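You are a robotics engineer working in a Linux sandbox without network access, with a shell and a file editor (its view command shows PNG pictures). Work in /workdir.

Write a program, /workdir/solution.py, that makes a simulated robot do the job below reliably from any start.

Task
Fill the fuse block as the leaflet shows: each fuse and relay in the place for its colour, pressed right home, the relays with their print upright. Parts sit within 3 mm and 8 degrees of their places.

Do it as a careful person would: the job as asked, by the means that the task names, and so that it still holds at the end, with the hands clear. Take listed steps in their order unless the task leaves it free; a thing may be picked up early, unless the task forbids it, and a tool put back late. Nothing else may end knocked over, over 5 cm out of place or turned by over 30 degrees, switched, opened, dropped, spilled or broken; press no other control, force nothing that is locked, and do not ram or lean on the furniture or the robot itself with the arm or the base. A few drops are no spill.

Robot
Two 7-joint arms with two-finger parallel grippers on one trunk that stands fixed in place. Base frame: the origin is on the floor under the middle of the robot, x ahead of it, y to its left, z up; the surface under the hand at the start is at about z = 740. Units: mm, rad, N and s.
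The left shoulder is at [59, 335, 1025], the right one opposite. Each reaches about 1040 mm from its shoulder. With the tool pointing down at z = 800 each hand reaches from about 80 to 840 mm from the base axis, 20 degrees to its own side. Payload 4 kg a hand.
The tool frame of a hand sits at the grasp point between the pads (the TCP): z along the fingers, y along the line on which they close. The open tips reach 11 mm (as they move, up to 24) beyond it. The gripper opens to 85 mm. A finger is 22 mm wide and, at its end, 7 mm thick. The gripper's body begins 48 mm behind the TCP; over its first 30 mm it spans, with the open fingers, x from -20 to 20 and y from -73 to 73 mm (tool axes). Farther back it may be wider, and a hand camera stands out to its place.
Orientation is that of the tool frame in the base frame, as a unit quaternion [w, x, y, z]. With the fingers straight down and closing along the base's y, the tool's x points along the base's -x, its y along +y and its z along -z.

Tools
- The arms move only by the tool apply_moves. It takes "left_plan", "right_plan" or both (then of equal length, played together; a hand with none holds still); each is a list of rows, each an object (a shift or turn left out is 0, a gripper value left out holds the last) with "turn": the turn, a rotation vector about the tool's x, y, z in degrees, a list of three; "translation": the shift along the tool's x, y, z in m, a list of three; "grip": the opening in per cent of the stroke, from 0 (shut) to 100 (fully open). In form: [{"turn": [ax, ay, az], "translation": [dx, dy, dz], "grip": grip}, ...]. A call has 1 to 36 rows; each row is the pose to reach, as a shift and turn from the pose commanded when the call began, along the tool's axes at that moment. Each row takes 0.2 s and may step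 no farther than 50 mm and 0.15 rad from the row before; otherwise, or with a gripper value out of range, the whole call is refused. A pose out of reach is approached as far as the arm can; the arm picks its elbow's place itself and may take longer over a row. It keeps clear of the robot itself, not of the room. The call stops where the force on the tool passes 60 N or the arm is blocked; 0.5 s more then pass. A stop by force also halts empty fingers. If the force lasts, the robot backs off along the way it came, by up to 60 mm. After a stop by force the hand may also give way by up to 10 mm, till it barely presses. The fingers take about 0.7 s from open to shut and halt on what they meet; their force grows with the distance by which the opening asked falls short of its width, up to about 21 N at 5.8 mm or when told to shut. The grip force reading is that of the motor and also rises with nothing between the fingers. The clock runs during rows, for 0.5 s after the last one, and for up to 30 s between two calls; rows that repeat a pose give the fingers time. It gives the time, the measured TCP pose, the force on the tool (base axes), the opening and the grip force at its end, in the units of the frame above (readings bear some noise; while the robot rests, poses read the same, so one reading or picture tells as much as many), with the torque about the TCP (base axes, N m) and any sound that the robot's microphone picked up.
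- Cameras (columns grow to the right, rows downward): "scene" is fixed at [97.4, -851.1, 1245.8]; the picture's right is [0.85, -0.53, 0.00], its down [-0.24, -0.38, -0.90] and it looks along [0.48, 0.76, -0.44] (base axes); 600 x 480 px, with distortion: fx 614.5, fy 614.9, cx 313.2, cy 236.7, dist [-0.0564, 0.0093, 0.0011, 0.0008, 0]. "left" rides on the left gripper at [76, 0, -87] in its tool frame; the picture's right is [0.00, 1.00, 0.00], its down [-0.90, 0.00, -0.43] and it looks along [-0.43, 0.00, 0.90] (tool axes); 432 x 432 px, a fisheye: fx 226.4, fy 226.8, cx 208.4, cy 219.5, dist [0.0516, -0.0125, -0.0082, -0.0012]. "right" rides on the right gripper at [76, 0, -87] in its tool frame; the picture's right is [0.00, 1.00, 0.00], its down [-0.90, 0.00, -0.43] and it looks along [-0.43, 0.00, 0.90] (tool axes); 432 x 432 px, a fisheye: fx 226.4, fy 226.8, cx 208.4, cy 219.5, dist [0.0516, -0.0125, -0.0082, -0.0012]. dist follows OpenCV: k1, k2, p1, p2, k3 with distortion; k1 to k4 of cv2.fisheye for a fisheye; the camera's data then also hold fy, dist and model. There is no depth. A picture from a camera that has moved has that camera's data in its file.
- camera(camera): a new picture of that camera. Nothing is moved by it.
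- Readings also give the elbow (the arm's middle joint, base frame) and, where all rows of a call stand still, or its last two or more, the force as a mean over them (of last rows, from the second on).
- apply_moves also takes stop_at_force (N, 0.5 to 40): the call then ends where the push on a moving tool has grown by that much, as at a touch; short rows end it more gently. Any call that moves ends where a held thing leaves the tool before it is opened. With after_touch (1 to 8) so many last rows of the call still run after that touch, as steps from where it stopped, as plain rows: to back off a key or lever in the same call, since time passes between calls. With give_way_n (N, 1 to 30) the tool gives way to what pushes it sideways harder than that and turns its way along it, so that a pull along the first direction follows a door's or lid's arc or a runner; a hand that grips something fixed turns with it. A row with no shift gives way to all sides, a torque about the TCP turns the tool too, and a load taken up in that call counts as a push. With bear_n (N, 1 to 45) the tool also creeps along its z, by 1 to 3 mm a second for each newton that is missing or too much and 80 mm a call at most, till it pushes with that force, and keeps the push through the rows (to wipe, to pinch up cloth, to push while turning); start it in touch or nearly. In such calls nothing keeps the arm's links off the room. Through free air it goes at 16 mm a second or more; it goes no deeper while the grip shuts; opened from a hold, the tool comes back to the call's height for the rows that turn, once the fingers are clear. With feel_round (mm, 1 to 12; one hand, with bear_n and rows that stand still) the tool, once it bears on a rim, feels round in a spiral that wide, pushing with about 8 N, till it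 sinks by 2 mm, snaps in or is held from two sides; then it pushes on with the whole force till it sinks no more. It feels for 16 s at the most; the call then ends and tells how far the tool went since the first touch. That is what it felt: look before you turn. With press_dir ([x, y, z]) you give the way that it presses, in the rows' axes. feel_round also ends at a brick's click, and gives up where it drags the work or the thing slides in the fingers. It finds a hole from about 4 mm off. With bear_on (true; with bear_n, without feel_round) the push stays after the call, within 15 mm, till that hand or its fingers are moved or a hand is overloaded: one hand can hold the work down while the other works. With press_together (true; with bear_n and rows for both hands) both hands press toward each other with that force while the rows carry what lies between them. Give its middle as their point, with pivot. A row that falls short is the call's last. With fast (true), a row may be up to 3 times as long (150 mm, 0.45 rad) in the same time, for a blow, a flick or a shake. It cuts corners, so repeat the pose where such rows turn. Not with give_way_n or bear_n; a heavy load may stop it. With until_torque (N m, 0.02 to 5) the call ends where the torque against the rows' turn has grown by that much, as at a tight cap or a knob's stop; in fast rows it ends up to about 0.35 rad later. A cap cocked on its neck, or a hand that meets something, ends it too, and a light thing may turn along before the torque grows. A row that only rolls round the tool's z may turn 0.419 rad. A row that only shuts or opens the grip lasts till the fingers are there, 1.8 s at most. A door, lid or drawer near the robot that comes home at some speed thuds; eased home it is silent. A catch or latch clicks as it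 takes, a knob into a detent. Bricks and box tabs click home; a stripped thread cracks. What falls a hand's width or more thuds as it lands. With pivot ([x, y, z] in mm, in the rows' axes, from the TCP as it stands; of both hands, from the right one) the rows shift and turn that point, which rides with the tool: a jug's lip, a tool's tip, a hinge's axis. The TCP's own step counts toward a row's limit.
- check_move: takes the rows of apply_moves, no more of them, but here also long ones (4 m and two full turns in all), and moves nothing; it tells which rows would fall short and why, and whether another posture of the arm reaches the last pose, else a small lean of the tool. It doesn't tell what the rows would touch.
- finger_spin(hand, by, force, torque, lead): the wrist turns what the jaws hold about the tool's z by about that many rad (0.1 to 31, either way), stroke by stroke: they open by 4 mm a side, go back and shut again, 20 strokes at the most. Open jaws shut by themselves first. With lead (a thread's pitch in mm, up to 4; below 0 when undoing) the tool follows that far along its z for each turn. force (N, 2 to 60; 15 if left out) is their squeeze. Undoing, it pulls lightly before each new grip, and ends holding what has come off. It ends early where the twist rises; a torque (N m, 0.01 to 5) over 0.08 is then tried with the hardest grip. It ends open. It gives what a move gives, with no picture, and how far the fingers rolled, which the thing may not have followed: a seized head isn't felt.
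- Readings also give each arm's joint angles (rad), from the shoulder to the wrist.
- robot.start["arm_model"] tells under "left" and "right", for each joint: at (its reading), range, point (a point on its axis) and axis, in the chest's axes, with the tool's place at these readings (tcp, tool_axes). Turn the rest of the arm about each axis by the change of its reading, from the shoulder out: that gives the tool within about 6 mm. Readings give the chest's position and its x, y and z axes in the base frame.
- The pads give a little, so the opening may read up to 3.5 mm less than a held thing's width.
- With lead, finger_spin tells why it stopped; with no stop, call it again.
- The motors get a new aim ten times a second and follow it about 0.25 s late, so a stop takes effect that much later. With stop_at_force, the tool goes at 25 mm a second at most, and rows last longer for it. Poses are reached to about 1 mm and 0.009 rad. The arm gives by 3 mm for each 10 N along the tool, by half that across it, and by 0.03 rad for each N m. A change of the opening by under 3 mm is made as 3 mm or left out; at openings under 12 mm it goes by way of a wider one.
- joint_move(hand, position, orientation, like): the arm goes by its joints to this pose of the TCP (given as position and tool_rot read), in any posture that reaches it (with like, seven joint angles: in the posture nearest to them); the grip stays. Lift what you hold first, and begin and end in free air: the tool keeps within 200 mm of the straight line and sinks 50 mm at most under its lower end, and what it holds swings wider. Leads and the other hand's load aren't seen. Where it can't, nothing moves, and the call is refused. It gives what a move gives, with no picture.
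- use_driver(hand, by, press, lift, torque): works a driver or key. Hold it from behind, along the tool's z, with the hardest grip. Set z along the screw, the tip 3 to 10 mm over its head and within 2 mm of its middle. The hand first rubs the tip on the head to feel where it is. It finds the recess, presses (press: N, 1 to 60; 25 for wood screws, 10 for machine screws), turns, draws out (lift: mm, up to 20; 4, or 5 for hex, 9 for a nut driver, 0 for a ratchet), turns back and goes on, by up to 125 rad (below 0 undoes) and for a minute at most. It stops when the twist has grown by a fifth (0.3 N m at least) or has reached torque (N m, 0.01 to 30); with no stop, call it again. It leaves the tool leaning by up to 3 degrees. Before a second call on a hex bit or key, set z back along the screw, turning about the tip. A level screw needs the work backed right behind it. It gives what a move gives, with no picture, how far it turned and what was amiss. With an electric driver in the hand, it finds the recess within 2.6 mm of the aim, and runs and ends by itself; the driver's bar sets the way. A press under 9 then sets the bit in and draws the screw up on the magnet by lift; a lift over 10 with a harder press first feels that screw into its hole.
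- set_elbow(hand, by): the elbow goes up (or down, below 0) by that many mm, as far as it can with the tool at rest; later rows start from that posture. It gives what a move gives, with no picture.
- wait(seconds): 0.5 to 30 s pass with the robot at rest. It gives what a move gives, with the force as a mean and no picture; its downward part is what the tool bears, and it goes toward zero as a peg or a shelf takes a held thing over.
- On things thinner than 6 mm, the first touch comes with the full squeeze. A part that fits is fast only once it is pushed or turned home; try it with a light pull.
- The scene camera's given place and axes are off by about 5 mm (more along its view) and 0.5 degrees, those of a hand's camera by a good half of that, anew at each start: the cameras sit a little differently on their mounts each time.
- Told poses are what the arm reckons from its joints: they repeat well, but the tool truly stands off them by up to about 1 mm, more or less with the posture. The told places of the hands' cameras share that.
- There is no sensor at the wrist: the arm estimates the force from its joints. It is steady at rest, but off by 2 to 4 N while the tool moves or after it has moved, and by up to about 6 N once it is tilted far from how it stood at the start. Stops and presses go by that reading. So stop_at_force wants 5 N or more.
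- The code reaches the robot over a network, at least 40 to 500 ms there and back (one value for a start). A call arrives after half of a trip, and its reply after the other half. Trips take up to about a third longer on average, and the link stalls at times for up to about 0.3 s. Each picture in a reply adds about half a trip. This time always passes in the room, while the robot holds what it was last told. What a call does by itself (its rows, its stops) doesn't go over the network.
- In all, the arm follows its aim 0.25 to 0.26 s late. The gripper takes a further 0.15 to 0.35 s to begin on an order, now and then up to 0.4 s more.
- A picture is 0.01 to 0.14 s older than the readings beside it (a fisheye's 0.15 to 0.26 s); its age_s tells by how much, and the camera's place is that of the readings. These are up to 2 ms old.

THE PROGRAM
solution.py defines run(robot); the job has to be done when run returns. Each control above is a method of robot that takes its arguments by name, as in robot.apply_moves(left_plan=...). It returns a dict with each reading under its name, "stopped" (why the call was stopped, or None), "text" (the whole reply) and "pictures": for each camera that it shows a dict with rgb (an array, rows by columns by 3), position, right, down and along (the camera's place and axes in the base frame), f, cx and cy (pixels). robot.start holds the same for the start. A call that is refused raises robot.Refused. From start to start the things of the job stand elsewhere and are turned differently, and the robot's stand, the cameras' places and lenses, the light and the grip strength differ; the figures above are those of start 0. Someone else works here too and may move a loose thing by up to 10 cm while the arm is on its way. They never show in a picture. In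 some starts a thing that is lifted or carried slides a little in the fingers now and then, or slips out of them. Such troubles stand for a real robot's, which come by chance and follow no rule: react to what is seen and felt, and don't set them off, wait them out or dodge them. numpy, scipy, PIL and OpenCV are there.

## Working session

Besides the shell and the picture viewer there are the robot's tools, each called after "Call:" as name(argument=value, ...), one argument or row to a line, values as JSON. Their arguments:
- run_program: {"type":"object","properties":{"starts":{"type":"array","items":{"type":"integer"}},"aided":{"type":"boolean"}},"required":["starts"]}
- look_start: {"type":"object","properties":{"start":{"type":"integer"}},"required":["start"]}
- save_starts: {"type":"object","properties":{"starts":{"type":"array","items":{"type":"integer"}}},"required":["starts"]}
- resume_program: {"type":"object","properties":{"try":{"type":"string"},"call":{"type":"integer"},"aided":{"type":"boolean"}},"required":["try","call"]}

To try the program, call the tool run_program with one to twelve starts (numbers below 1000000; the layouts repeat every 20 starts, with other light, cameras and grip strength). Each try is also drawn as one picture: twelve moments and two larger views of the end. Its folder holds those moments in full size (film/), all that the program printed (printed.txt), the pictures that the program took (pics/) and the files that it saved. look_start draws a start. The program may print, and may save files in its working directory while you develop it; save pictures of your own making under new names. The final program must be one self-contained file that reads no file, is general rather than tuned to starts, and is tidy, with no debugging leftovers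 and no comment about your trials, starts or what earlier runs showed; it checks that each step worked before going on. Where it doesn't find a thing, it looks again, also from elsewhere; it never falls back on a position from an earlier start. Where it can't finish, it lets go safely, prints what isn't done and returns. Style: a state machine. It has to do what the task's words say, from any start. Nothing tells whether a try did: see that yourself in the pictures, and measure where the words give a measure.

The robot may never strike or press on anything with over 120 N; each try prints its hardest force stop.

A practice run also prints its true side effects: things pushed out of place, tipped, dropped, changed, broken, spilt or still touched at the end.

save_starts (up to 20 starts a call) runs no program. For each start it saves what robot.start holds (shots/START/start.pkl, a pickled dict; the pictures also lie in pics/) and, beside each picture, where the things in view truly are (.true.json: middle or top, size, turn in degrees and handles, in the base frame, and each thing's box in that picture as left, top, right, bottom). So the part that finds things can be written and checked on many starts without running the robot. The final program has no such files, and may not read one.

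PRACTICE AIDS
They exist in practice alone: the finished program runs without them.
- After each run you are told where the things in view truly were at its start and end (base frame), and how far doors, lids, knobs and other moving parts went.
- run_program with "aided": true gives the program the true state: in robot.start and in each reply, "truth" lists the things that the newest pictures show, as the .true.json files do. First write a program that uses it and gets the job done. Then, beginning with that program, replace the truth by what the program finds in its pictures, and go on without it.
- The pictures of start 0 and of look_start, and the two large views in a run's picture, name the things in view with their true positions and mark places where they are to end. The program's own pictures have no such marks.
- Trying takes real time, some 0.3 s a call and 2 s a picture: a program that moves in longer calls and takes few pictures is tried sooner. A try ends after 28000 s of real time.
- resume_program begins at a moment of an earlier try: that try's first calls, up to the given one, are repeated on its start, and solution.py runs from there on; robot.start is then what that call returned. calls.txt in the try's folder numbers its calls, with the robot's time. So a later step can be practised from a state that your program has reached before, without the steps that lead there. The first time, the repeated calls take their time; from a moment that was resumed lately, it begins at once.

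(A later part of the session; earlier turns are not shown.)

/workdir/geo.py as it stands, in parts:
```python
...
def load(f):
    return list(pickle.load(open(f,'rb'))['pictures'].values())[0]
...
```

View /workdir/runs/030_start54/film.png

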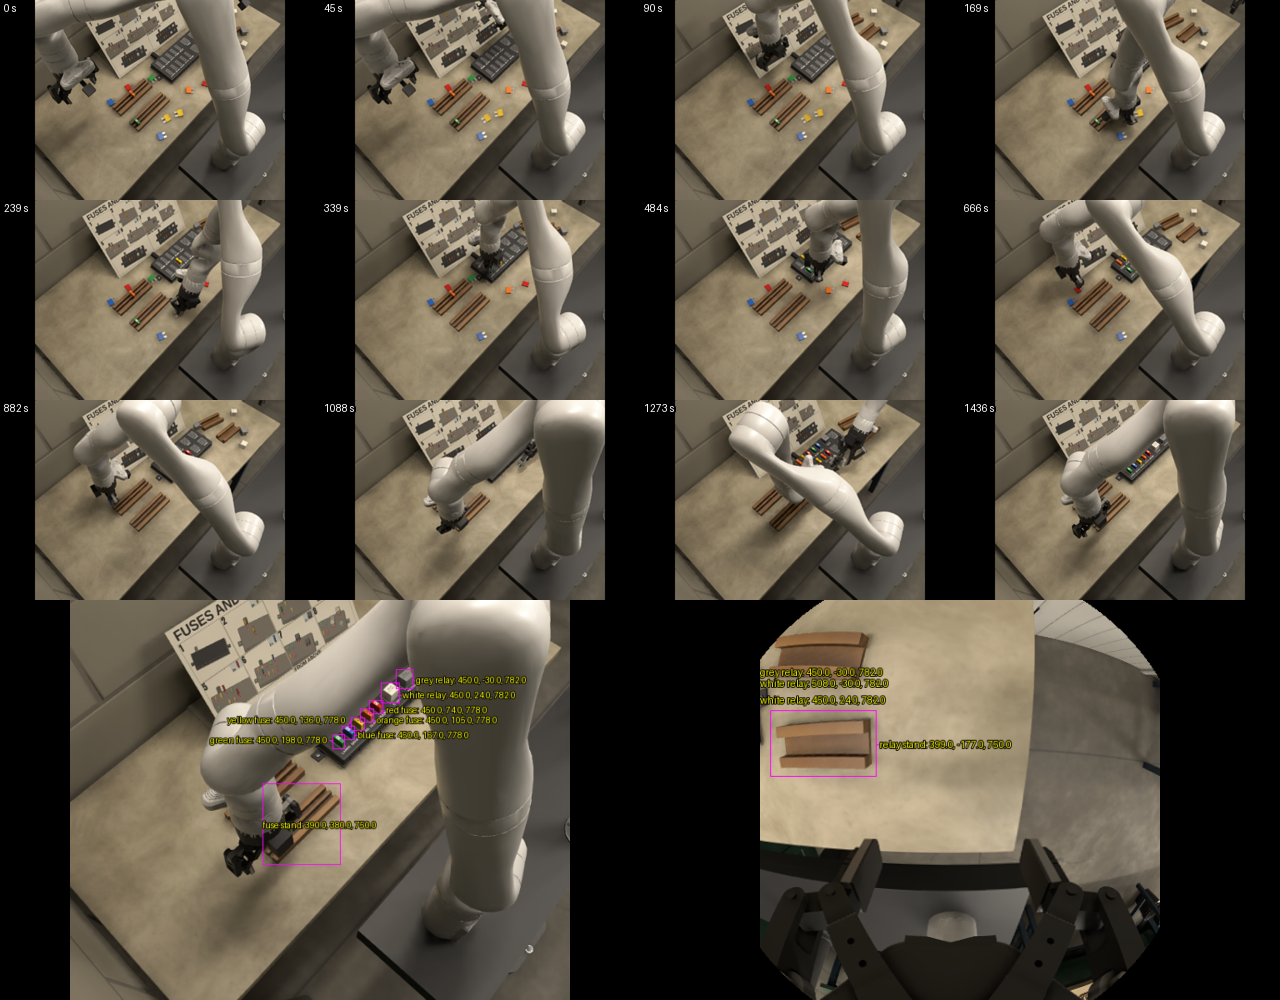

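```bash
cd /workdir && ls runs/030_start54 runs/030_start54/film && for s in 52 53 54 55 56 57 58 59 60 61 62 63; do echo -n "$s: "; ls runs/030_start$s/pics | wc -l; done; tail -5 runs/030_start54/calls.txt
```

```text
runs/030_start54:
calls.txt
film
film.png
pics
printed.txt
solution.py

runs/030_start54/film:
00_0s.png
01_45s.png
02_90s.png
03_169s.png
04_239s.png
05_339s.png
06_484s.png
07_666s.png
08_882s.png
09_1088s.png
10_1273s.png
11_1436s.png
52: 320
53: 340
54: 312
55: 372
56: 292
57: 314
58: 408
59: 272
60: 332
61: 288
62: 300
63: 372
672 1426.7 s apply_moves
673 1430.7 s joint_move
674 1432.3 s apply_moves
675 1432.5 s camera
676 1435.6 s apply_moves
```

```bash
cd /workdir && ls runs/030_start54/pics | tail -14; cat runs/030_start54/pics/$(ls runs/030_start54/pics | grep json | tail -1); grep -n "camera" runs/030_start54/calls.txt | tail -8; sed -n '/def check_all/,/^def run/p' solution.py | head -120
```

```text
703_right.json
703_right.png
709_right.json
709_right.png
711_right.json
711_right.png
723_left.json
723_left.png
727_left.json
727_left.png
729_left.json
729_left.png
733_right.json
733_right.png
{"position": [484.1, -2.6, 936.0], "right": [-0.0001, -1.0, 0.001], "down": [-0.9045, 0.0005, 0.4263], "along": [-0.4263, -0.0009, -0.9045], "f": 226.4, "cx": 208.4, "cy": 219.5, "fy": 226.8, "dist": [0.0516, -0.0125, -0.0082, -0.0012], "model": "fisheye", "age_s": 0.221}645:645 1367.2 s camera
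646:646 1367.5 s camera
652:652 1375.8 s camera
654:654 1377.4 s camera
666:666 1410.0 s camera
669:669 1421.2 s camera
671:671 1423.2 s camera
675:675 1432.5 s camera
    def check_all(self):
        """Look over the filled block, and press each part that was jostled or isn't plainly seen in its socket."""
        sights = [self.sight(self.view_from(self.working(hand), self.over_block(-70, y, 75)))
                  for hand, y in (("left", 87), ("left", 10), ("right", -83))]
        for socket, colour in list(self.filled.items()):
            sight = min(sights, key=lambda sight: np.linalg.norm(sight.view.camera.pos - self.seat(socket).pos))
            self.socket, self.part = socket, Part(colour, self.seat(socket, sight.view.hand))
            in_doubt = socket in self.jostled or not is_seated(self.part, sight, self.blocks[sight.view.hand], socket)
            if in_doubt and not self.push_home():
                self.todo.append((socket, self.filled.pop(socket)))
                raise Trouble(f"the {self.part} is no longer home")
        return None

    def recover(self):
        """Free the hands, put down what is held, and look again."""
        for arm in sorted(self.arms.values(), key=lambda arm: arm is self.holder):
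            if arm.headroom(arm.pose) < 10:
                if arm is not self.holder and arm.squeeze > 10:
                    arm.grip(arm.opening + 9)
                arm.aim = arm.pose
                with contextlib.suppress(Trouble):
                    arm.draw_back(55)
        if self.holder and self.holder.grip(0) < 4:
            self.last_place = self.holder.pose.at_height(self.table).pos
            self.let_go()
        if len(self.blocks) < 2:
            return self.find_block
        if self.holder:
            return self.lay_down
        if not self.todo:
            return self.check_all
        return self.survey if self.setbacks % 4 == 0 or self.last_place is None else self.search

    def finish(self):
        """Put down what is still held, take the hands clear and tell what isn't done."""
        steps = [lambda: self.holder and self.lay_down(), lambda: self.holder and self.set_down(self.table + 20)]
        for step in steps + [functools.partial(self.park, hand) for hand in HANDS if self.block]:
            try:
                step()
            except FAULTS as trouble:
                print(f"finish: {trouble}")
        missing = [f"the {colour} {kind_of(colour)} of socket {socket}"
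                   for socket, colour in self.plan if socket not in self.filled]
        if not self.plan:
            print("not done: the block and its leaflet weren't made out, so nothing is filled")
        elif missing:
            print("not done:", ", ".join(missing))
        else:
            print("done: every socket is filled")


def run(robot):
```

```bash
cd /workdir && export OMP_NUM_THREADS=1 OPENBLAS_NUM_THREADS=1 && cat > endviews.py <<'EOF'
import sys, glob, json, cv2, numpy as np
run = sys.argv[1]
rows = []
tiles = []
for s in sys.argv[2:]:
    files = sorted(glob.glob(f"runs/{run}_start{s}/pics/*.png"), key=lambda f: int(f.split('/')[-1].split('_')[0]))
    picks = []
    for hand, k in (("left", -1), ("right", -1)):
        f = [x for x in files if x.endswith(hand + ".png")][k]
        im = cv2.imread(f)
        im = im[20:300, 40:392]
        cv2.putText(im, f"{s} {hand}", (4, 14), 0, 0.5, (0, 255, 255), 1)
        picks.append(im)
    tiles.append(np.hstack(picks))
rows = [np.hstack(tiles[i:i + 2]) for i in range(0, len(tiles), 2)]
for k in range(0, len(rows), 3):
    cv2.imwrite(f"end_{run}_{k // 3}.png", np.vstack(rows[k:k + 3]))
EOF
timeout 100 python endviews.py 030 52 53 54 55 56 57 58 59 60 61 62 63; ls end_030*
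```

```text
end_030_0.png
end_030_1.png
```

View /workdir/end_030_0.png

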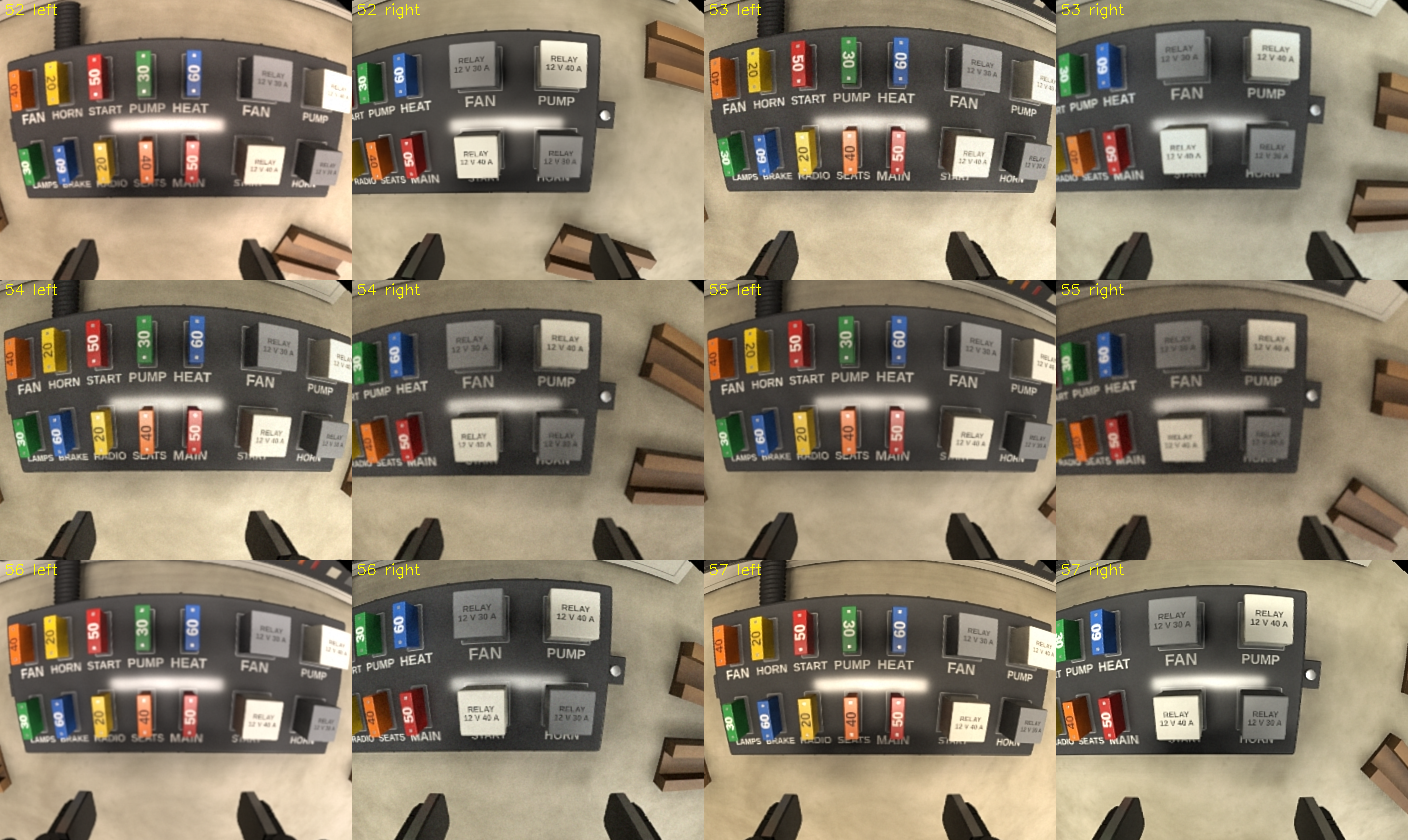

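View /workdir/end_030_1.png

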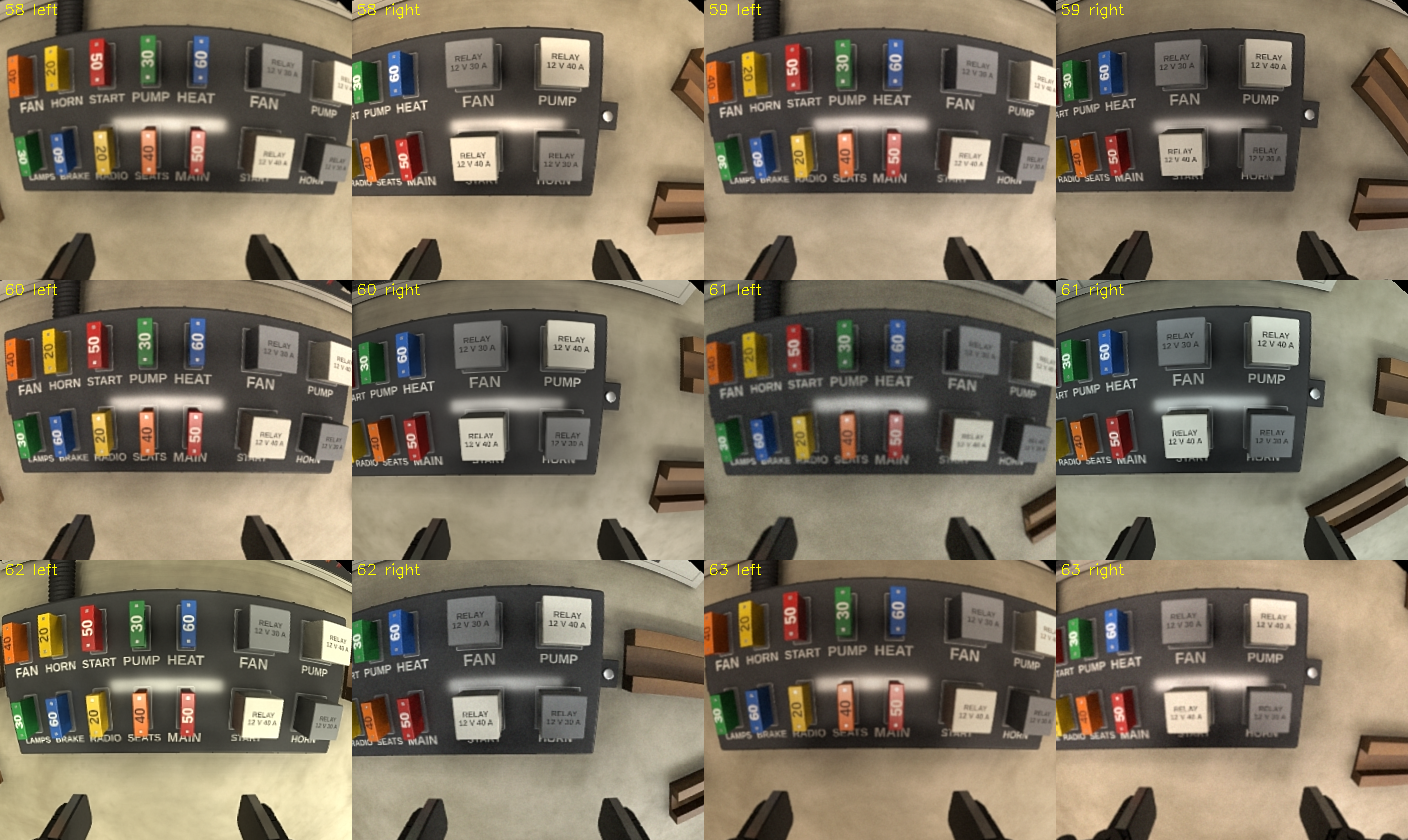

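Call:
run_program(
  starts=[64,65,66,67,68,69,70,71,72,73,74,75],
  aided=false,
)

```text
start 64: the program ran to its end; ended at 1586 s after 867 calls; force stops 0; side effects: none; picture: runs/031_start64/film.png
truly, at the start (base frame, mm): orange fuse middle [590.0, 180.0, 765.0], turned 90.0 degrees; yellow fuse middle [404.0, 144.0, 744.0], turned -58.0 degrees; red fuse middle [551.0, 50.0, 747.0], turned 140.0 degrees; green fuse middle [403.0, 252.0, 744.0], turned 124.0 degrees; blue fuse middle [612.0, 325.0, 744.0], turned 5.0 degrees; green fuse middle [543.0, 140.0, 744.0], turned -102.0 degrees; blue fuse middle [448.0, 182.0, 744.0], turned 82.0 degrees; yellow fuse middle [440.0, -58.0, 744.0], turned -16.0 degrees; orange fuse middle [404.0, 74.0, 744.0], turned -101.0 degrees; red fuse middle [543.0, 183.0, 744.0], turned -171.0 degrees; grey relay middle [444.0, -429.0, 754.0], turned -88.0 degrees; white relay middle [445.0, -302.0, 754.0], turned 146.0 degrees; white relay middle [550.0, -497.0, 754.0], turned 173.0 degrees; grey relay middle [729.0, -414.0, 754.0], turned -167.0 degrees; fuse stand middle [490.0, 180.0, 750.0], turned -90.0 degrees; fuse stand middle [590.0, 180.0, 750.0], turned -90.0 degrees
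truly, at the end (base frame, mm): orange fuse middle [550.0, -95.0, 778.0], turned 90.0 degrees; yellow fuse middle [608.0, -33.0, 778.0], turned 90.0 degrees; red fuse middle [608.0, -64.0, 778.0], turned 90.0 degrees; green fuse middle [550.0, -2.0, 778.0], turned 90.0 degrees; blue fuse middle [608.0, -126.0, 778.0], turned 90.0 degrees; green fuse middle [608.0, -95.0, 778.0], turned 90.0 degrees; blue fuse middle [550.0, -33.0, 778.0], turned 90.0 degrees; yellow fuse middle [550.0, -64.0, 778.0], turned -90.0 degrees; orange fuse middle [608.0, -2.0, 778.0], turned 90.0 degrees; red fuse middle [550.0, -126.0, 778.0], turned 90.0 degrees; grey relay middle [608.0, -176.0, 782.0], turned 90.0 degrees; white relay middle [550.0, -176.0, 781.0], turned 90.0 degrees; white relay middle [608.0, -230.0, 782.0], turned 90.0 degrees; grey relay middle [550.0, -230.0, 782.0], turned 90.0 degrees; fuse stand middle [490.0, 180.0, 750.0], turned -90.0 degrees; relay stand middle [490.0, -405.0, 750.0], turned -90.0 degrees
to fill: 2 yellow, 8 yellow, 0 green, 10 green, 3 orange, 7 orange, 4 red, 9 red, 1 blue, 11 blue, 6 grey, 12 grey, 5 white, 13 white
drag: the fingers slid off the red fuse
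drag: the fingers slid off the red fuse
done: every socket is filled

start 65: the program ran to its end; ended at 1332 s after 645 calls; force stops 0; side effects: none; picture: runs/031_start65/film.png
truly, at the start (base frame, mm): orange fuse middle [602.0, 295.0, 744.0], turned 174.0 degrees; yellow fuse middle [308.0, 203.0, 744.0], turned 96.0 degrees; red fuse middle [535.0, 166.0, 744.0], turned 146.0 degrees; green fuse middle [293.0, 347.0, 744.0], turned -115.0 degrees; blue fuse middle [436.0, 353.0, 744.0], turned -154.0 degrees; green fuse middle [590.0, 231.0, 744.0], turned -159.0 degrees; blue fuse middle [376.0, 138.0, 744.0], turned 72.0 degrees; yellow fuse middle [408.0, 169.0, 744.0], turned -15.0 degrees; orange fuse middle [434.0, 230.0, 744.0], turned -178.0 degrees; red fuse middle [646.0, 348.0, 744.0], turned 106.0 degrees; grey relay middle [450.0, -421.0, 754.0], turned 135.0 degrees; white relay middle [315.0, -268.0, 768.0], turned 87.0 degrees; white relay middle [576.0, -302.0, 754.0], turned -74.0 degrees; grey relay middle [505.0, -218.0, 754.0], turned 87.0 degrees; fuse stand middle [390.0, 280.0, 750.0], turned -90.0 degrees; fuse stand middle [490.0, 280.0, 750.0], turned -90.0 degrees
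truly, at the end (base frame, mm): orange fuse middle [508.0, 98.0, 778.0], turned 90.0 degrees; yellow fuse middle [450.0, 36.0, 778.0], turned 90.0 degrees; red fuse middle [508.0, 36.0, 778.0], turned 90.0 degrees; green fuse middle [508.0, 5.0, 778.0], turned 90.0 degrees; blue fuse middle [508.0, -26.0, 779.0], turned 90.0 degrees; green fuse middle [450.0, 98.0, 778.0], turned 90.0 degrees; blue fuse middle [450.0, 67.0, 778.0], turned 90.0 degrees; yellow fuse middle [508.0, 67.0, 778.0], turned -90.0 degrees; orange fuse middle [450.0, 5.0, 778.0], turned 90.0 degrees; red fuse middle [450.0, -26.0, 778.0], turned 90.0 degrees; grey relay middle [508.0, -76.0, 782.0], turned 90.0 degrees; white relay middle [450.0, -76.0, 782.0], turned 90.0 degrees; white relay middle [508.0, -130.0, 782.0], turned 90.0 degrees; grey relay middle [450.0, -130.0, 782.0], turned 90.0 degrees; fuse stand middle [389.0, 280.0, 750.0], turned -90.0 degrees; relay stand middle [313.0, -300.0, 750.0], turned -93.0 degrees
to fill: 2 yellow, 8 yellow, 0 green, 10 green, 3 orange, 7 orange, 4 red, 9 red, 1 blue, 11 blue, 6 grey, 12 grey, 5 white, 13 white
pick: the fingers shut to 0.0 mm on the red fuse
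done: every socket is filled

start 66: the program ran to its end; ended at 1413 s after 623 calls; force stops 0; side effects: none; picture: runs/031_start66/film.png
truly, at the start (base frame, mm): orange fuse middle [490.0, 280.0, 765.0], turned 90.0 degrees; yellow fuse middle [390.0, 280.0, 765.0], turned 90.0 degrees; red fuse middle [477.0, 153.0, 748.0], turned 90.0 degrees; green fuse middle [347.0, 356.0, 744.0], turned -93.0 degrees; blue fuse middle [659.0, 310.0, 744.0], turned -136.0 degrees; green fuse middle [548.0, 226.0, 744.0], turned -135.0 degrees; blue fuse middle [436.0, 296.0, 744.0], turned -86.0 degrees; yellow fuse middle [311.0, 227.0, 744.0], turned 104.0 degrees; orange fuse middle [340.0, 91.0, 744.0], turned 166.0 degrees; red fuse middle [592.0, 300.0, 744.0], turned -84.0 degrees; grey relay middle [300.0, -204.0, 768.0], turned 57.0 degrees; white relay middle [440.0, -183.0, 754.0], turned 13.0 degrees; white relay middle [584.0, -329.0, 754.0], turned -111.0 degrees; grey relay middle [575.0, -274.0, 754.0], turned 21.0 degrees; fuse stand middle [490.0, 280.0, 750.0], turned -90.0 degrees; fuse stand middle [390.0, 280.0, 750.0], turned -90.0 degrees
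truly, at the end (base frame, mm): orange fuse middle [450.0, 5.0, 778.0], turned 90.0 degrees; yellow fuse middle [450.0, 36.0, 778.0], turned 90.0 degrees; red fuse middle [508.0, 36.0, 778.0], turned 90.0 degrees; green fuse middle [508.0, 5.0, 778.0], turned 90.0 degrees; blue fuse middle [450.0, 67.0, 778.0], turned 90.0 degrees; green fuse middle [450.0, 98.0, 778.0], turned 90.0 degrees; blue fuse middle [508.0, -26.0, 778.0], turned 90.0 degrees; yellow fuse middle [508.0, 67.0, 778.0], turned 90.0 degrees; orange fuse middle [508.0, 98.0, 778.0], turned 90.0 degrees; red fuse middle [450.0, -26.0, 778.0], turned 90.0 degrees; grey relay middle [450.0, -130.0, 782.0], turned 90.0 degrees; white relay middle [507.0, -129.0, 783.0], turned 90.0 degrees; white relay middle [450.0, -76.0, 782.0], turned 90.0 degrees; grey relay middle [508.0, -76.0, 782.0], turned 90.0 degrees; fuse stand middle [390.0, 280.0, 750.0], turned -90.0 degrees; fuse stand middle [490.0, 280.0, 750.0], turned -90.0 degrees
to fill: 2 yellow, 8 yellow, 0 green, 10 green, 3 orange, 7 orange, 4 red, 9 red, 1 blue, 11 blue, 6 grey, 12 grey, 5 white, 13 white
done: every socket is filled

start 67: the program ran to its end; ended at 1301 s after 600 calls; force stops 0; side effects: none; picture: runs/031_start67/film.png
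truly, at the start (base frame, mm): orange fuse middle [537.0, 373.0, 744.0], turned 128.0 degrees; yellow fuse middle [410.0, 319.0, 744.0], turned -114.0 degrees; red fuse middle [535.0, 309.0, 744.0], turned 178.0 degrees; green fuse middle [489.0, 435.0, 746.0], turned 95.0 degrees; blue fuse middle [695.0, 353.0, 744.0], turned 176.0 degrees; green fuse middle [641.0, 245.0, 744.0], turned 169.0 degrees; blue fuse middle [490.0, 366.0, 765.0], turned 90.0 degrees; yellow fuse middle [422.0, 259.0, 744.0], turned -82.0 degrees; orange fuse middle [471.0, 113.0, 744.0], turned -44.0 degrees; red fuse middle [590.0, 366.0, 765.0], turned 90.0 degrees; grey relay middle [436.0, -297.0, 754.0], turned 34.0 degrees; white relay middle [437.0, -127.0, 754.0], turned 38.0 degrees; white relay middle [569.0, -262.0, 754.0], turned 62.0 degrees; grey relay middle [576.0, -168.0, 754.0], turned -17.0 degrees; fuse stand middle [490.0, 330.0, 750.0], turned -90.0 degrees; fuse stand middle [590.0, 330.0, 750.0], turned -90.0 degrees
truly, at the end (base frame, mm): orange fuse middle [550.0, 55.0, 778.0], turned 90.0 degrees; yellow fuse middle [608.0, 117.0, 778.0], turned -90.0 degrees; red fuse middle [608.0, 86.0, 778.0], turned 90.0 degrees; green fuse middle [608.0, 55.0, 778.0], turned 90.0 degrees; blue fuse middle [608.0, 24.0, 778.0], turned 90.0 degrees; green fuse middle [550.0, 148.0, 778.0], turned 90.0 degrees; blue fuse middle [550.0, 117.0, 778.0], turned 90.0 degrees; yellow fuse middle [550.0, 86.0, 778.0], turned 90.0 degrees; orange fuse middle [608.0, 148.0, 778.0], turned -90.0 degrees; red fuse middle [550.0, 24.0, 778.0], turned 90.0 degrees; grey relay middle [550.0, -80.0, 782.0], turned 90.0 degrees; white relay middle [550.0, -26.0, 782.0], turned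 90.0 degrees; white relay middle [608.0, -80.0, 782.0], turned 90.0 degrees; grey relay middle [608.0, -26.0, 782.0], turned 90.0 degrees; fuse stand middle [490.0, 330.0, 750.0], turned -90.0 degrees; relay stand middle [521.0, -280.0, 750.0], turned -73.0 degrees
to fill: 2 yellow, 8 yellow, 0 green, 10 green, 3 orange, 7 orange, 4 red, 9 red, 1 blue, 11 blue, 6 grey, 12 grey, 5 white, 13 white
done: every socket is filled

start 68: the program ran to its end; ended at 1200 s after 680 calls; force stops 0; side effects: none; picture: runs/031_start68/film.png
truly, at the start (base frame, mm): orange fuse middle [681.0, 242.0, 744.0], turned -116.0 degrees; yellow fuse middle [400.0, 244.0, 744.0], turned 1.0 degrees; red fuse middle [545.0, 165.0, 744.0], turned -9.0 degrees; green fuse middle [400.0, 330.0, 744.0], turned -72.0 degrees; blue fuse middle [597.0, 322.0, 744.0], turned 165.0 degrees; green fuse middle [590.0, 144.0, 765.0], turned 90.0 degrees; blue fuse middle [471.0, 346.0, 744.0], turned 126.0 degrees; yellow fuse middle [462.0, -3.0, 744.0], turned 31.0 degrees; orange fuse middle [447.0, 150.0, 744.0], turned -95.0 degrees; red fuse middle [533.0, 321.0, 744.0], turned 160.0 degrees; grey relay middle [422.0, -412.0, 754.0], turned 100.0 degrees; white relay middle [520.0, -295.0, 754.0], turned -11.0 degrees; white relay middle [660.0, -467.0, 768.0], turned 121.0 degrees; grey relay middle [653.0, -374.0, 754.0], turned -57.0 degrees; fuse stand middle [490.0, 180.0, 750.0], turned -90.0 degrees; fuse stand middle [590.0, 180.0, 750.0], turned -90.0 degrees
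truly, at the end (base frame, mm): orange fuse middle [550.0, -95.0, 778.0], turned 90.0 degrees; yellow fuse middle [550.0, -64.0, 778.0], turned 90.0 degrees; red fuse middle [608.0, -64.0, 778.0], turned 90.0 degrees; green fuse middle [608.0, -95.0, 778.0], turned 90.0 degrees; blue fuse middle [550.0, -33.0, 778.0], turned 90.0 degrees; green fuse middle [550.0, -2.0, 778.0], turned 90.0 degrees; blue fuse middle [608.0, -126.0, 778.0], turned 90.0 degrees; yellow fuse middle [608.0, -33.0, 778.0], turned 90.0 degrees; orange fuse middle [608.0, -2.0, 778.0], turned 90.0 degrees; red fuse middle [550.0, -126.0, 778.0], turned 90.0 degrees; grey relay middle [550.0, -230.0, 782.0], turned 90.0 degrees; white relay middle [608.0, -230.0, 782.0], turned 90.0 degrees; white relay middle [550.0, -176.0, 782.0], turned 90.0 degrees; grey relay middle [608.0, -176.0, 782.0], turned 90.0 degrees; fuse stand middle [490.0, 180.0, 750.0], turned -90.0 degrees; relay stand middle [490.0, -405.0, 750.0], turned -90.0 degrees
to fill: 2 yellow, 8 yellow, 0 green, 10 green, 3 orange, 7 orange, 4 red, 9 red, 1 blue, 11 blue, 6 grey, 12 grey, 5 white, 13 white
done: every socket is filled

start 69: the program ran to its end; ended at 1266 s after 649 calls; force stops 0; side effects: none; picture: runs/031_start69/film.png
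truly, at the start (base frame, mm): orange fuse middle [625.0, 320.0, 765.0], turned 96.0 degrees; yellow fuse middle [447.0, 261.0, 744.0], turned 81.0 degrees; red fuse middle [701.0, 326.0, 744.0], turned -74.0 degrees; green fuse middle [458.0, 305.0, 744.0], turned -117.0 degrees; blue fuse middle [634.0, 520.0, 744.0], turned -177.0 degrees; green fuse middle [629.0, 284.0, 765.0], turned 96.0 degrees; blue fuse middle [444.0, 376.0, 744.0], turned -74.0 degrees; yellow fuse middle [448.0, 103.0, 744.0], turned 49.0 degrees; orange fuse middle [541.0, 300.0, 765.0], turned 92.0 degrees; red fuse middle [631.0, 449.0, 744.0], turned 90.0 degrees; grey relay middle [579.0, -347.0, 754.0], turned 65.0 degrees; white relay middle [436.0, -99.0, 754.0], turned -150.0 degrees; white relay middle [669.0, -264.0, 768.0], turned -33.0 degrees; grey relay middle [653.0, -145.0, 757.0], turned 15.0 degrees; relay stand middle [500.0, -133.0, 750.0], turned -71.0 degrees; fuse stand middle [540.0, 336.0, 750.0], turned -88.0 degrees
truly, at the end (base frame, mm): orange fuse middle [600.0, 55.0, 778.0], turned 90.0 degrees; yellow fuse middle [600.0, 86.0, 778.0], turned 90.0 degrees; red fuse middle [600.0, 24.0, 778.0], turned 90.0 degrees; green fuse middle [658.0, 55.0, 778.0], turned -90.0 degrees; blue fuse middle [658.0, 24.0, 778.0], turned 90.0 degrees; green fuse middle [600.0, 148.0, 778.0], turned 90.0 degrees; blue fuse middle [600.0, 117.0, 778.0], turned -90.0 degrees; yellow fuse middle [658.0, 117.0, 778.0], turned -90.0 degrees; orange fuse middle [658.0, 148.0, 778.0], turned 90.0 degrees; red fuse middle [658.0, 86.0, 778.0], turned -90.0 degrees; grey relay middle [658.0, -26.0, 782.0], turned 90.0 degrees; white relay middle [600.0, -26.0, 782.0],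 turned 90.0 degrees; white relay middle [658.0, -80.0, 782.0], turned 90.0 degrees; grey relay middle [600.0, -80.0, 782.0], turned 90.0 degrees; fuse stand middle [540.0, 336.0, 750.0], turned -88.0 degrees; fuse stand middle [625.0, 320.0, 750.0], turned -84.0 degrees
to fill: 2 yellow, 8 yellow, 0 green, 10 green, 3 orange, 7 orange, 4 red, 9 red, 1 blue, 11 blue, 6 grey, 12 grey, 5 white, 13 white
pick: the fingers shut to 0.0 mm on the green fuse
done: every socket is filled

start 70: the program ran to its end; ended at 1057 s after 601 calls; force stops 0; side effects: none; picture: runs/031_start70/film.png
truly, at the start (base frame, mm): orange fuse middle [534.0, 165.0, 744.0], turned 75.0 degrees; yellow fuse middle [439.0, 257.0, 765.0], turned 101.0 degrees; red fuse middle [662.0, 120.0, 744.0], turned 43.0 degrees; green fuse middle [518.0, 324.0, 744.0], turned 83.0 degrees; blue fuse middle [747.0, 243.0, 744.0], turned -178.0 degrees; green fuse middle [692.0, 176.0, 744.0], turned 153.0 degrees; blue fuse middle [432.0, 292.0, 765.0], turned 101.0 degrees; yellow fuse middle [437.0, 13.0, 744.0], turned -40.0 degrees; orange fuse middle [438.0, 104.0, 744.0], turned 91.0 degrees; red fuse middle [590.0, 266.0, 765.0], turned 90.0 degrees; grey relay middle [428.0, -445.0, 754.0], turned -39.0 degrees; white relay middle [449.0, -246.0, 768.0], turned 81.0 degrees; white relay middle [644.0, -398.0, 754.0], turned -169.0 degrees; grey relay middle [580.0, -319.0, 754.0], turned -167.0 degrees; fuse leaflet middle [784.0, -70.0, 873.0], turned -90.0 degrees; fuse stand middle [439.0, 257.0, 750.0], turned -79.0 degrees
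truly, at the end (base frame, mm): orange fuse middle [608.0, 48.0, 778.0], turned 90.0 degrees; yellow fuse middle [550.0, -14.0, 778.0], turned 90.0 degrees; red fuse middle [608.0, -14.0, 778.0], turned 90.0 degrees; green fuse middle [550.0, 48.0, 778.0], turned 90.0 degrees; blue fuse middle [608.0, -76.0, 778.0], turned 90.0 degrees; green fuse middle [608.0, -45.0, 778.0], turned 90.0 degrees; blue fuse middle [550.0, 17.0, 778.0], turned 90.0 degrees; yellow fuse middle [608.0, 17.0, 778.0], turned 90.0 degrees; orange fuse middle [550.0, -45.0, 778.0], turned 90.0 degrees; red fuse middle [550.0, -76.0, 779.0], turned 90.0 degrees; grey relay middle [550.0, -180.0, 782.0], turned 90.0 degrees; white relay middle [608.0, -180.0, 782.0], turned 90.0 degrees; white relay middle [550.0, -126.0, 782.0], turned 90.0 degrees; grey relay middle [608.0, -126.0, 782.0], turned 90.0 degrees; fuse stand middle [439.0, 257.0, 750.0], turned -79.0 degrees; fuse stand middle [590.0, 230.0, 750.0], turned -90.0 degrees
to fill: 2 yellow, 8 yellow, 0 green, 10 green, 3 orange, 7 orange, 4 red, 9 red, 1 blue, 11 blue, 6 grey, 12 grey, 5 white, 13 white
done: every socket is filled

start 71: the program ran to its end; ended at 1303 s after 647 calls; force stops 0; side effects: none; picture: runs/031_start71/film.png
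truly, at the start (base frame, mm): orange fuse middle [540.0, 280.0, 765.0], turned 90.0 degrees; yellow fuse middle [365.0, 314.0, 744.0], turned 51.0 degrees; red fuse middle [498.0, 254.0, 744.0], turned -72.0 degrees; green fuse middle [551.0, 468.0, 744.0], turned 56.0 degrees; blue fuse middle [709.0, 241.0, 744.0], turned 148.0 degrees; green fuse middle [540.0, 244.0, 765.0], turned 90.0 degrees; blue fuse middle [431.0, 419.0, 744.0], turned 65.0 degrees; yellow fuse middle [361.0, 101.0, 744.0], turned -28.0 degrees; orange fuse middle [380.0, 168.0, 744.0], turned -43.0 degrees; red fuse middle [618.0, 427.0, 744.0], turned 100.0 degrees; grey relay middle [341.0, -301.0, 754.0], turned 83.0 degrees; white relay middle [475.0, -191.0, 754.0], turned 88.0 degrees; white relay middle [575.0, -378.0, 754.0], turned -152.0 degrees; grey relay middle [590.0, -212.0, 754.0], turned -105.0 degrees; fuse stand middle [540.0, 280.0, 750.0], turned -90.0 degrees; fuse stand middle [440.0, 280.0, 750.0], turned -90.0 degrees
truly, at the end (base frame, mm): orange fuse middle [500.0, 5.0, 778.0], turned 90.0 degrees; yellow fuse middle [500.0, 36.0, 778.0], turned 90.0 degrees; red fuse middle [558.0, 36.0, 778.0], turned 90.0 degrees; green fuse middle [558.0, 5.0, 778.0], turned 90.0 degrees; blue fuse middle [558.0, -26.0, 778.0], turned 90.0 degrees; green fuse middle [500.0, 98.0, 778.0], turned 90.0 degrees; blue fuse middle [500.0, 67.0, 778.0], turned 90.0 degrees; yellow fuse middle [558.0, 67.0, 778.0], turned 90.0 degrees; orange fuse middle [558.0, 98.0, 778.0], turned 90.0 degrees; red fuse middle [500.0, -26.0, 778.0], turned 90.0 degrees; grey relay middle [558.0, -76.0, 782.0], turned 90.0 degrees; white relay middle [500.0, -76.0, 782.0], turned 90.0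 degrees; white relay middle [558.0, -130.0, 782.0], turned 90.0 degrees; grey relay middle [500.0, -130.0, 782.0], turned 90.0 degrees; fuse stand middle [440.0, 280.0, 750.0], turned -90.0 degrees; relay stand middle [377.0, -259.0, 750.0], turned -71.0 degrees
to fill: 2 yellow, 8 yellow, 0 green, 10 green, 3 orange, 7 orange, 4 red, 9 red, 1 blue, 11 blue, 6 grey, 12 grey, 5 white, 13 white
drag: the blue fuse wasn't felt
drag: the blue fuse wasn't felt
done: every socket is filled

start 72: the program ran to its end; ended at 1187 s after 669 calls; force stops 0; side effects: none; picture: runs/031_start72/film.png
truly, at the start (base frame, mm): orange fuse middle [728.0, 208.0, 744.0], turned -70.0 degrees; yellow fuse middle [399.0, 139.0, 744.0], turned 56.0 degrees; red fuse middle [656.0, 22.0, 744.0], turned 101.0 degrees; green fuse middle [438.0, 222.0, 744.0], turned -28.0 degrees; blue fuse middle [723.0, 305.0, 744.0], turned 123.0 degrees; green fuse middle [708.0, 105.0, 744.0], turned 4.0 degrees; blue fuse middle [540.0, 230.0, 744.0], turned -29.0 degrees; yellow fuse middle [445.0, -18.0, 744.0], turned -140.0 degrees; orange fuse middle [489.0, 102.0, 765.0], turned -98.0 degrees; red fuse middle [651.0, 167.0, 744.0], turned 110.0 degrees; grey relay middle [399.0, -440.0, 754.0], turned -77.0 degrees; white relay middle [480.0, -243.0, 754.0], turned -54.0 degrees; white relay middle [554.0, -537.0, 754.0], turned -78.0 degrees; grey relay middle [638.0, -343.0, 768.0], turned 89.0 degrees; fuse stand middle [490.0, 180.0, 750.0], turned -90.0 degrees; fuse stand middle [590.0, 180.0, 750.0], turned -90.0 degrees
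truly, at the end (base frame, mm): orange fuse middle [608.0, -2.0, 778.0], turned 90.0 degrees; yellow fuse middle [550.0, -64.0, 778.0], turned 90.0 degrees; red fuse middle [608.0, -64.0, 778.0], turned 90.0 degrees; green fuse middle [608.0, -95.0, 778.0], turned 90.0 degrees; blue fuse middle [608.0, -126.0, 778.0], turned 90.0 degrees; green fuse middle [550.0, -2.0, 778.0], turned 90.0 degrees; blue fuse middle [550.0, -33.0, 778.0], turned 90.0 degrees; yellow fuse middle [608.0, -33.0, 778.0], turned -90.0 degrees; orange fuse middle [550.0, -95.0, 778.0], turned -90.0 degrees; red fuse middle [550.0, -126.0, 778.0], turned 90.0 degrees; grey relay middle [608.0, -176.0, 782.0], turned 90.0 degrees; white relay middle [608.0, -230.0, 782.0], turned 90.0 degrees; white relay middle [550.0, -176.0, 782.0], turned 90.0 degrees; grey relay middle [550.0, -230.0, 781.0], turned 90.0 degrees; fuse stand middle [490.0, 180.0, 750.0], turned -90.0 degrees; fuse stand middle [590.0, 180.0, 750.0], turned -90.0 degrees
to fill: 2 yellow, 8 yellow, 0 green, 10 green, 3 orange, 7 orange, 4 red, 9 red, 1 blue, 11 blue, 6 grey, 12 grey, 5 white, 13 white
approach: the white relay isn't where it was
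done: every socket is filled

start 73: the program ran to its end; ended at 1679 s after 718 calls; force stops 0; side effects: none; picture: runs/031_start73/film.png
truly, at the start (base frame, mm): orange fuse middle [590.0, 380.0, 765.0], turned 90.0 degrees; yellow fuse middle [419.0, 330.0, 744.0], turned -45.0 degrees; red fuse middle [548.0, 293.0, 744.0], turned -82.0 degrees; green fuse middle [443.0, 460.0, 744.0], turned -40.0 degrees; blue fuse middle [739.0, 424.0, 744.0], turned -58.0 degrees; green fuse middle [649.0, 366.0, 744.0], turned 114.0 degrees; blue fuse middle [392.0, 398.0, 744.0], turned -113.0 degrees; yellow fuse middle [457.0, 239.0, 744.0], turned -161.0 degrees; orange fuse middle [431.0, 379.0, 744.0], turned -149.0 degrees; red fuse middle [526.0, 506.0, 744.0], turned 9.0 degrees; grey relay middle [420.0, -272.0, 754.0], turned -171.0 degrees; white relay middle [443.0, -152.0, 754.0], turned -96.0 degrees; white relay middle [545.0, -194.0, 754.0], turned 90.0 degrees; grey relay middle [534.0, -91.0, 754.0], turned 19.0 degrees; relay stand middle [485.0, -196.0, 750.0], turned -90.0 degrees; fuse stand middle [490.0, 380.0, 750.0], turned -90.0 degrees
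truly, at the end (base frame, mm): orange fuse middle [608.0, 198.0, 778.0], turned 90.0 degrees; yellow fuse middle [550.0, 136.0, 778.0], turned 90.0 degrees; red fuse middle [550.0, 74.0, 778.0], turned 90.0 degrees; green fuse middle [550.0, 198.0, 778.0], turned -90.0 degrees; blue fuse middle [608.0, 74.0, 778.0], turned 90.0 degrees; green fuse middle [608.0, 105.0, 778.0], turned -90.0 degrees; blue fuse middle [550.0, 167.0, 779.0], turned 90.0 degrees; yellow fuse middle [608.0, 167.0, 778.0], turned -90.0 degrees; orange fuse middle [550.0, 105.0, 779.0], turned 90.0 degrees; red fuse middle [608.0, 136.0, 778.0], turned -90.0 degrees; grey relay middle [550.0, -30.0, 782.0], turned 90.0 degrees; white relay middle [550.0, 24.0, 782.0], turned 90.0 degrees; white relay middle [608.0, -30.0, 782.0], turned 90.0 degrees; grey relay middle [608.0, 24.0, 782.0], turned 90.0 degrees; fuse stand middle [490.0, 380.0, 750.0], turned -90.0 degrees; relay stand middle [485.0, -196.0, 750.0], turned -90.0 degrees
to fill: 2 yellow, 8 yellow, 0 green, 10 green, 3 orange, 7 orange, 4 red, 9 red, 1 blue, 11 blue, 6 grey, 12 grey, 5 white, 13 white
hand_over: the part has slipped out of the fingers
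done: every socket is filled

start 74: the program ran to its end; ended at 1254 s after 626 calls; force stops 0; side effects: none; picture: runs/031_start74/film.png
truly, at the start (base frame, mm): orange fuse middle [490.0, 380.0, 765.0], turned 90.0 degrees; yellow fuse middle [323.0, 359.0, 744.0], turned 73.0 degrees; red fuse middle [307.0, 118.0, 744.0], turned -68.0 degrees; green fuse middle [390.0, 452.0, 765.0], turned 90.0 degrees; blue fuse middle [540.0, 453.0, 744.0], turned -104.0 degrees; green fuse middle [490.0, 260.0, 747.0], turned 87.0 degrees; blue fuse middle [286.0, 423.0, 744.0], turned -114.0 degrees; yellow fuse middle [300.0, 307.0, 744.0], turned 56.0 degrees; orange fuse middle [335.0, 193.0, 744.0], turned -138.0 degrees; red fuse middle [537.0, 355.0, 744.0], turned -101.0 degrees; grey relay middle [343.0, -232.0, 754.0], turned -124.0 degrees; white relay middle [305.0, -159.0, 754.0], turned 10.0 degrees; white relay middle [459.0, -306.0, 754.0], turned -50.0 degrees; grey relay middle [533.0, -105.0, 758.0], turned 66.0 degrees; fuse stand middle [490.0, 380.0, 750.0], turned -90.0 degrees; fuse stand middle [390.0, 380.0, 750.0], turned -90.0 degrees
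truly, at the end (base frame, mm): orange fuse middle [450.0, 105.0, 778.0], turned 90.0 degrees; yellow fuse middle [450.0, 136.0, 778.0], turned 90.0 degrees; red fuse middle [450.0, 74.0, 778.0], turned 90.0 degrees; green fuse middle [450.0, 198.0, 778.0], turned 90.0 degrees; blue fuse middle [508.0, 74.0, 778.0], turned 90.0 degrees; green fuse middle [508.0, 105.0, 778.0], turned 90.0 degrees; blue fuse middle [450.0, 167.0, 779.0], turned 90.0 degrees; yellow fuse middle [508.0, 167.0, 778.0], turned 90.0 degrees; orange fuse middle [508.0, 198.0, 778.0], turned 90.0 degrees; red fuse middle [508.0, 136.0, 778.0], turned 90.0 degrees; grey relay middle [508.0, 24.0, 782.0], turned 90.0 degrees; white relay middle [450.0, 24.0, 782.0], turned 90.0 degrees; white relay middle [508.0, -30.0, 782.0], turned 90.0 degrees; grey relay middle [450.0, -30.0, 782.0], turned 90.0 degrees; fuse stand middle [390.0, 380.0, 750.0], turned -90.0 degrees; relay stand middle [399.0, -177.0, 750.0], turned -94.0 degrees
to fill: 2 yellow, 8 yellow, 0 green, 10 green, 3 orange, 7 orange, 4 red, 9 red, 1 blue, 11 blue, 6 grey, 12 grey, 5 white, 13 white
done: every socket is filled

start 75: the program ran to its end; ended at 1422 s after 717 calls; force stops 0; side effects: none; picture: runs/031_start75/film.png
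truly, at the start (base frame, mm): orange fuse middle [446.0, 302.0, 744.0], turned 2.0 degrees; yellow fuse middle [282.0, 309.0, 744.0], turned -103.0 degrees; red fuse middle [453.0, 214.0, 744.0], turned 177.0 degrees; green fuse middle [434.0, 390.0, 744.0], turned -115.0 degrees; blue fuse middle [632.0, 341.0, 744.0], turned 17.0 degrees; green fuse middle [551.0, 255.0, 744.0], turned -81.0 degrees; blue fuse middle [312.0, 387.0, 744.0], turned -102.0 degrees; yellow fuse middle [320.0, 144.0, 744.0], turned 10.0 degrees; orange fuse middle [385.0, 209.0, 744.0], turned -74.0 degrees; red fuse middle [623.0, 282.0, 744.0], turned -92.0 degrees; grey relay middle [442.0, -361.0, 754.0], turned -95.0 degrees; white relay middle [410.0, -183.0, 754.0], turned 21.0 degrees; white relay middle [488.0, -378.0, 754.0], turned -128.0 degrees; grey relay middle [585.0, -272.0, 754.0], turned -31.0 degrees; fuse stand middle [490.0, 330.0, 750.0], turned -90.0 degrees; fuse leaflet middle [667.0, 2.0, 873.0], turned -94.0 degrees
truly, at the end (base frame, mm): orange fuse middle [450.0, 55.0, 778.0], turned 90.0 degrees; yellow fuse middle [508.0, 117.0, 778.0], turned 90.0 degrees; red fuse middle [508.0, 86.0, 778.0], turned 90.0 degrees; green fuse middle [508.0, 55.0, 778.0], turned 90.0 degrees; blue fuse middle [508.0, 24.0, 778.0], turned 90.0 degrees; green fuse middle [450.0, 148.0, 778.0], turned 90.0 degrees; blue fuse middle [450.0, 117.0, 778.0], turned 90.0 degrees; yellow fuse middle [450.0, 86.0, 778.0], turned 90.0 degrees; orange fuse middle [508.0, 148.0, 778.0], turned 90.0 degrees; red fuse middle [450.0, 24.0, 778.0], turned 90.0 degrees; grey relay middle [508.0, -26.0, 782.0], turned 90.0 degrees; white relay middle [508.0, -80.0, 782.0], turned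 90.0 degrees; white relay middle [450.0, -26.0, 782.0], turned 90.0 degrees; grey relay middle [450.0, -80.0, 782.0], turned 90.0 degrees; fuse stand middle [389.0, 330.0, 750.0], turned -90.0 degrees; relay stand middle [344.0, -231.0, 750.0], turned -117.0 degrees
to fill: 2 yellow, 8 yellow, 0 green, 10 green, 3 orange, 7 orange, 4 red, 9 red, 1 blue, 11 blue, 6 grey, 12 grey, 5 white, 13 white
pick: the fingers shut to 0.0 mm on the red fuse
done: every socket is filled
```

```bash
cd /workdir && export OMP_NUM_THREADS=1 OPENBLAS_NUM_THREADS=1 && timeout 100 python - <<'EOF'
import glob, json, cv2, numpy as np
for s in (60,):
    files = sorted(glob.glob(f"runs/030_start{s}/pics/*.json"), key=lambda f: int(f.split('/')[-1].split('_')[0]))[:25]
    for f in files:
        d = json.load(open(f))
        print(f, d["position"], d["along"])
EOF
```

```text
runs/030_start60/pics/000_left.json [383.0, 290.6, 1140.2] [0.4305, 0.0014, -0.9025]
runs/030_start60/pics/000_scene.json [222.2, -861.5, 1260.8] [0.2835, 0.8348, -0.4719]
runs/030_start60/pics/000_right.json [441.8, -166.4, 1098.8] [0.4293, 0.0011, -0.9031]
runs/030_start60/pics/001_left.json [383.1, 290.4, 1140.3] [0.4303, 0.0013, -0.9027]
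runs/030_start60/pics/002_right.json [441.7, -166.7, 1098.8] [0.4293, 0.0006, -0.9031]
runs/030_start60/pics/005_right.json [549.5, -149.5, 1000.7] [-0.4297, -0.0056, -0.903]
runs/030_start60/pics/011_right.json [543.6, -185.3, 931.5] [-0.429, 0.0001, -0.9033]
runs/030_start60/pics/013_right.json [543.7, -115.5, 990.6] [-0.4292, -0.0005, -0.9033]
runs/030_start60/pics/016_right.json [528.0, -148.8, 1000.8] [-0.0005, -0.4262, -0.9047]
runs/030_start60/pics/018_right.json [528.3, -179.1, 941.3] [-0.0004, -0.4265, -0.9045]
runs/030_start60/pics/020_right.json [517.3, -78.1, 936.1] [-0.0008, -0.4307, -0.9025]
runs/030_start60/pics/026_right.json [569.7, -7.3, 995.1] [0.52, -0.4273, -0.7396]
runs/030_start60/pics/028_right.json [570.2, -137.0, 994.5] [0.5199, -0.4274, -0.7396]
runs/030_start60/pics/031_right.json [570.3, -266.0, 995.1] [0.521, -0.4266, -0.7393]
runs/030_start60/pics/038_left.json [545.4, -60.5, 931.9] [-0.4348, 0.0007, -0.9006]
runs/030_start60/pics/040_left.json [545.1, -130.5, 992.0] [-0.4347, 0.0003, -0.9005]
runs/030_start60/pics/043_left.json [528.4, -96.5, 1002.3] [-0.0021, 0.4301, -0.9027]
runs/030_start60/pics/045_left.json [528.3, -66.7, 941.9] [-0.0025, 0.4301, -0.9028]
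runs/030_start60/pics/047_left.json [518.8, -166.9, 937.0] [-0.0029, 0.4306, -0.9025]
runs/030_start60/pics/052_left.json [405.1, -28.4, 961.7] [-0.4359, -0.0006, -0.9]
runs/030_start60/pics/054_left.json [535.1, -28.5, 961.8] [-0.4332, 0.0006, -0.9013]
runs/030_start60/pics/056_left.json [664.8, -28.2, 961.8] [-0.4331, 0.0003, -0.9014]
runs/030_start60/pics/059_left.json [664.7, 104.5, 961.9] [-0.4328, 0.0008, -0.9015]
runs/030_start60/pics/061_left.json [535.2, 104.7, 962.5] [-0.4318, 0.0005, -0.902]
runs/030_start60/pics/063_left.json [405.3, 105.3, 962.0] [-0.4322, 0.0002, -0.9018]
```

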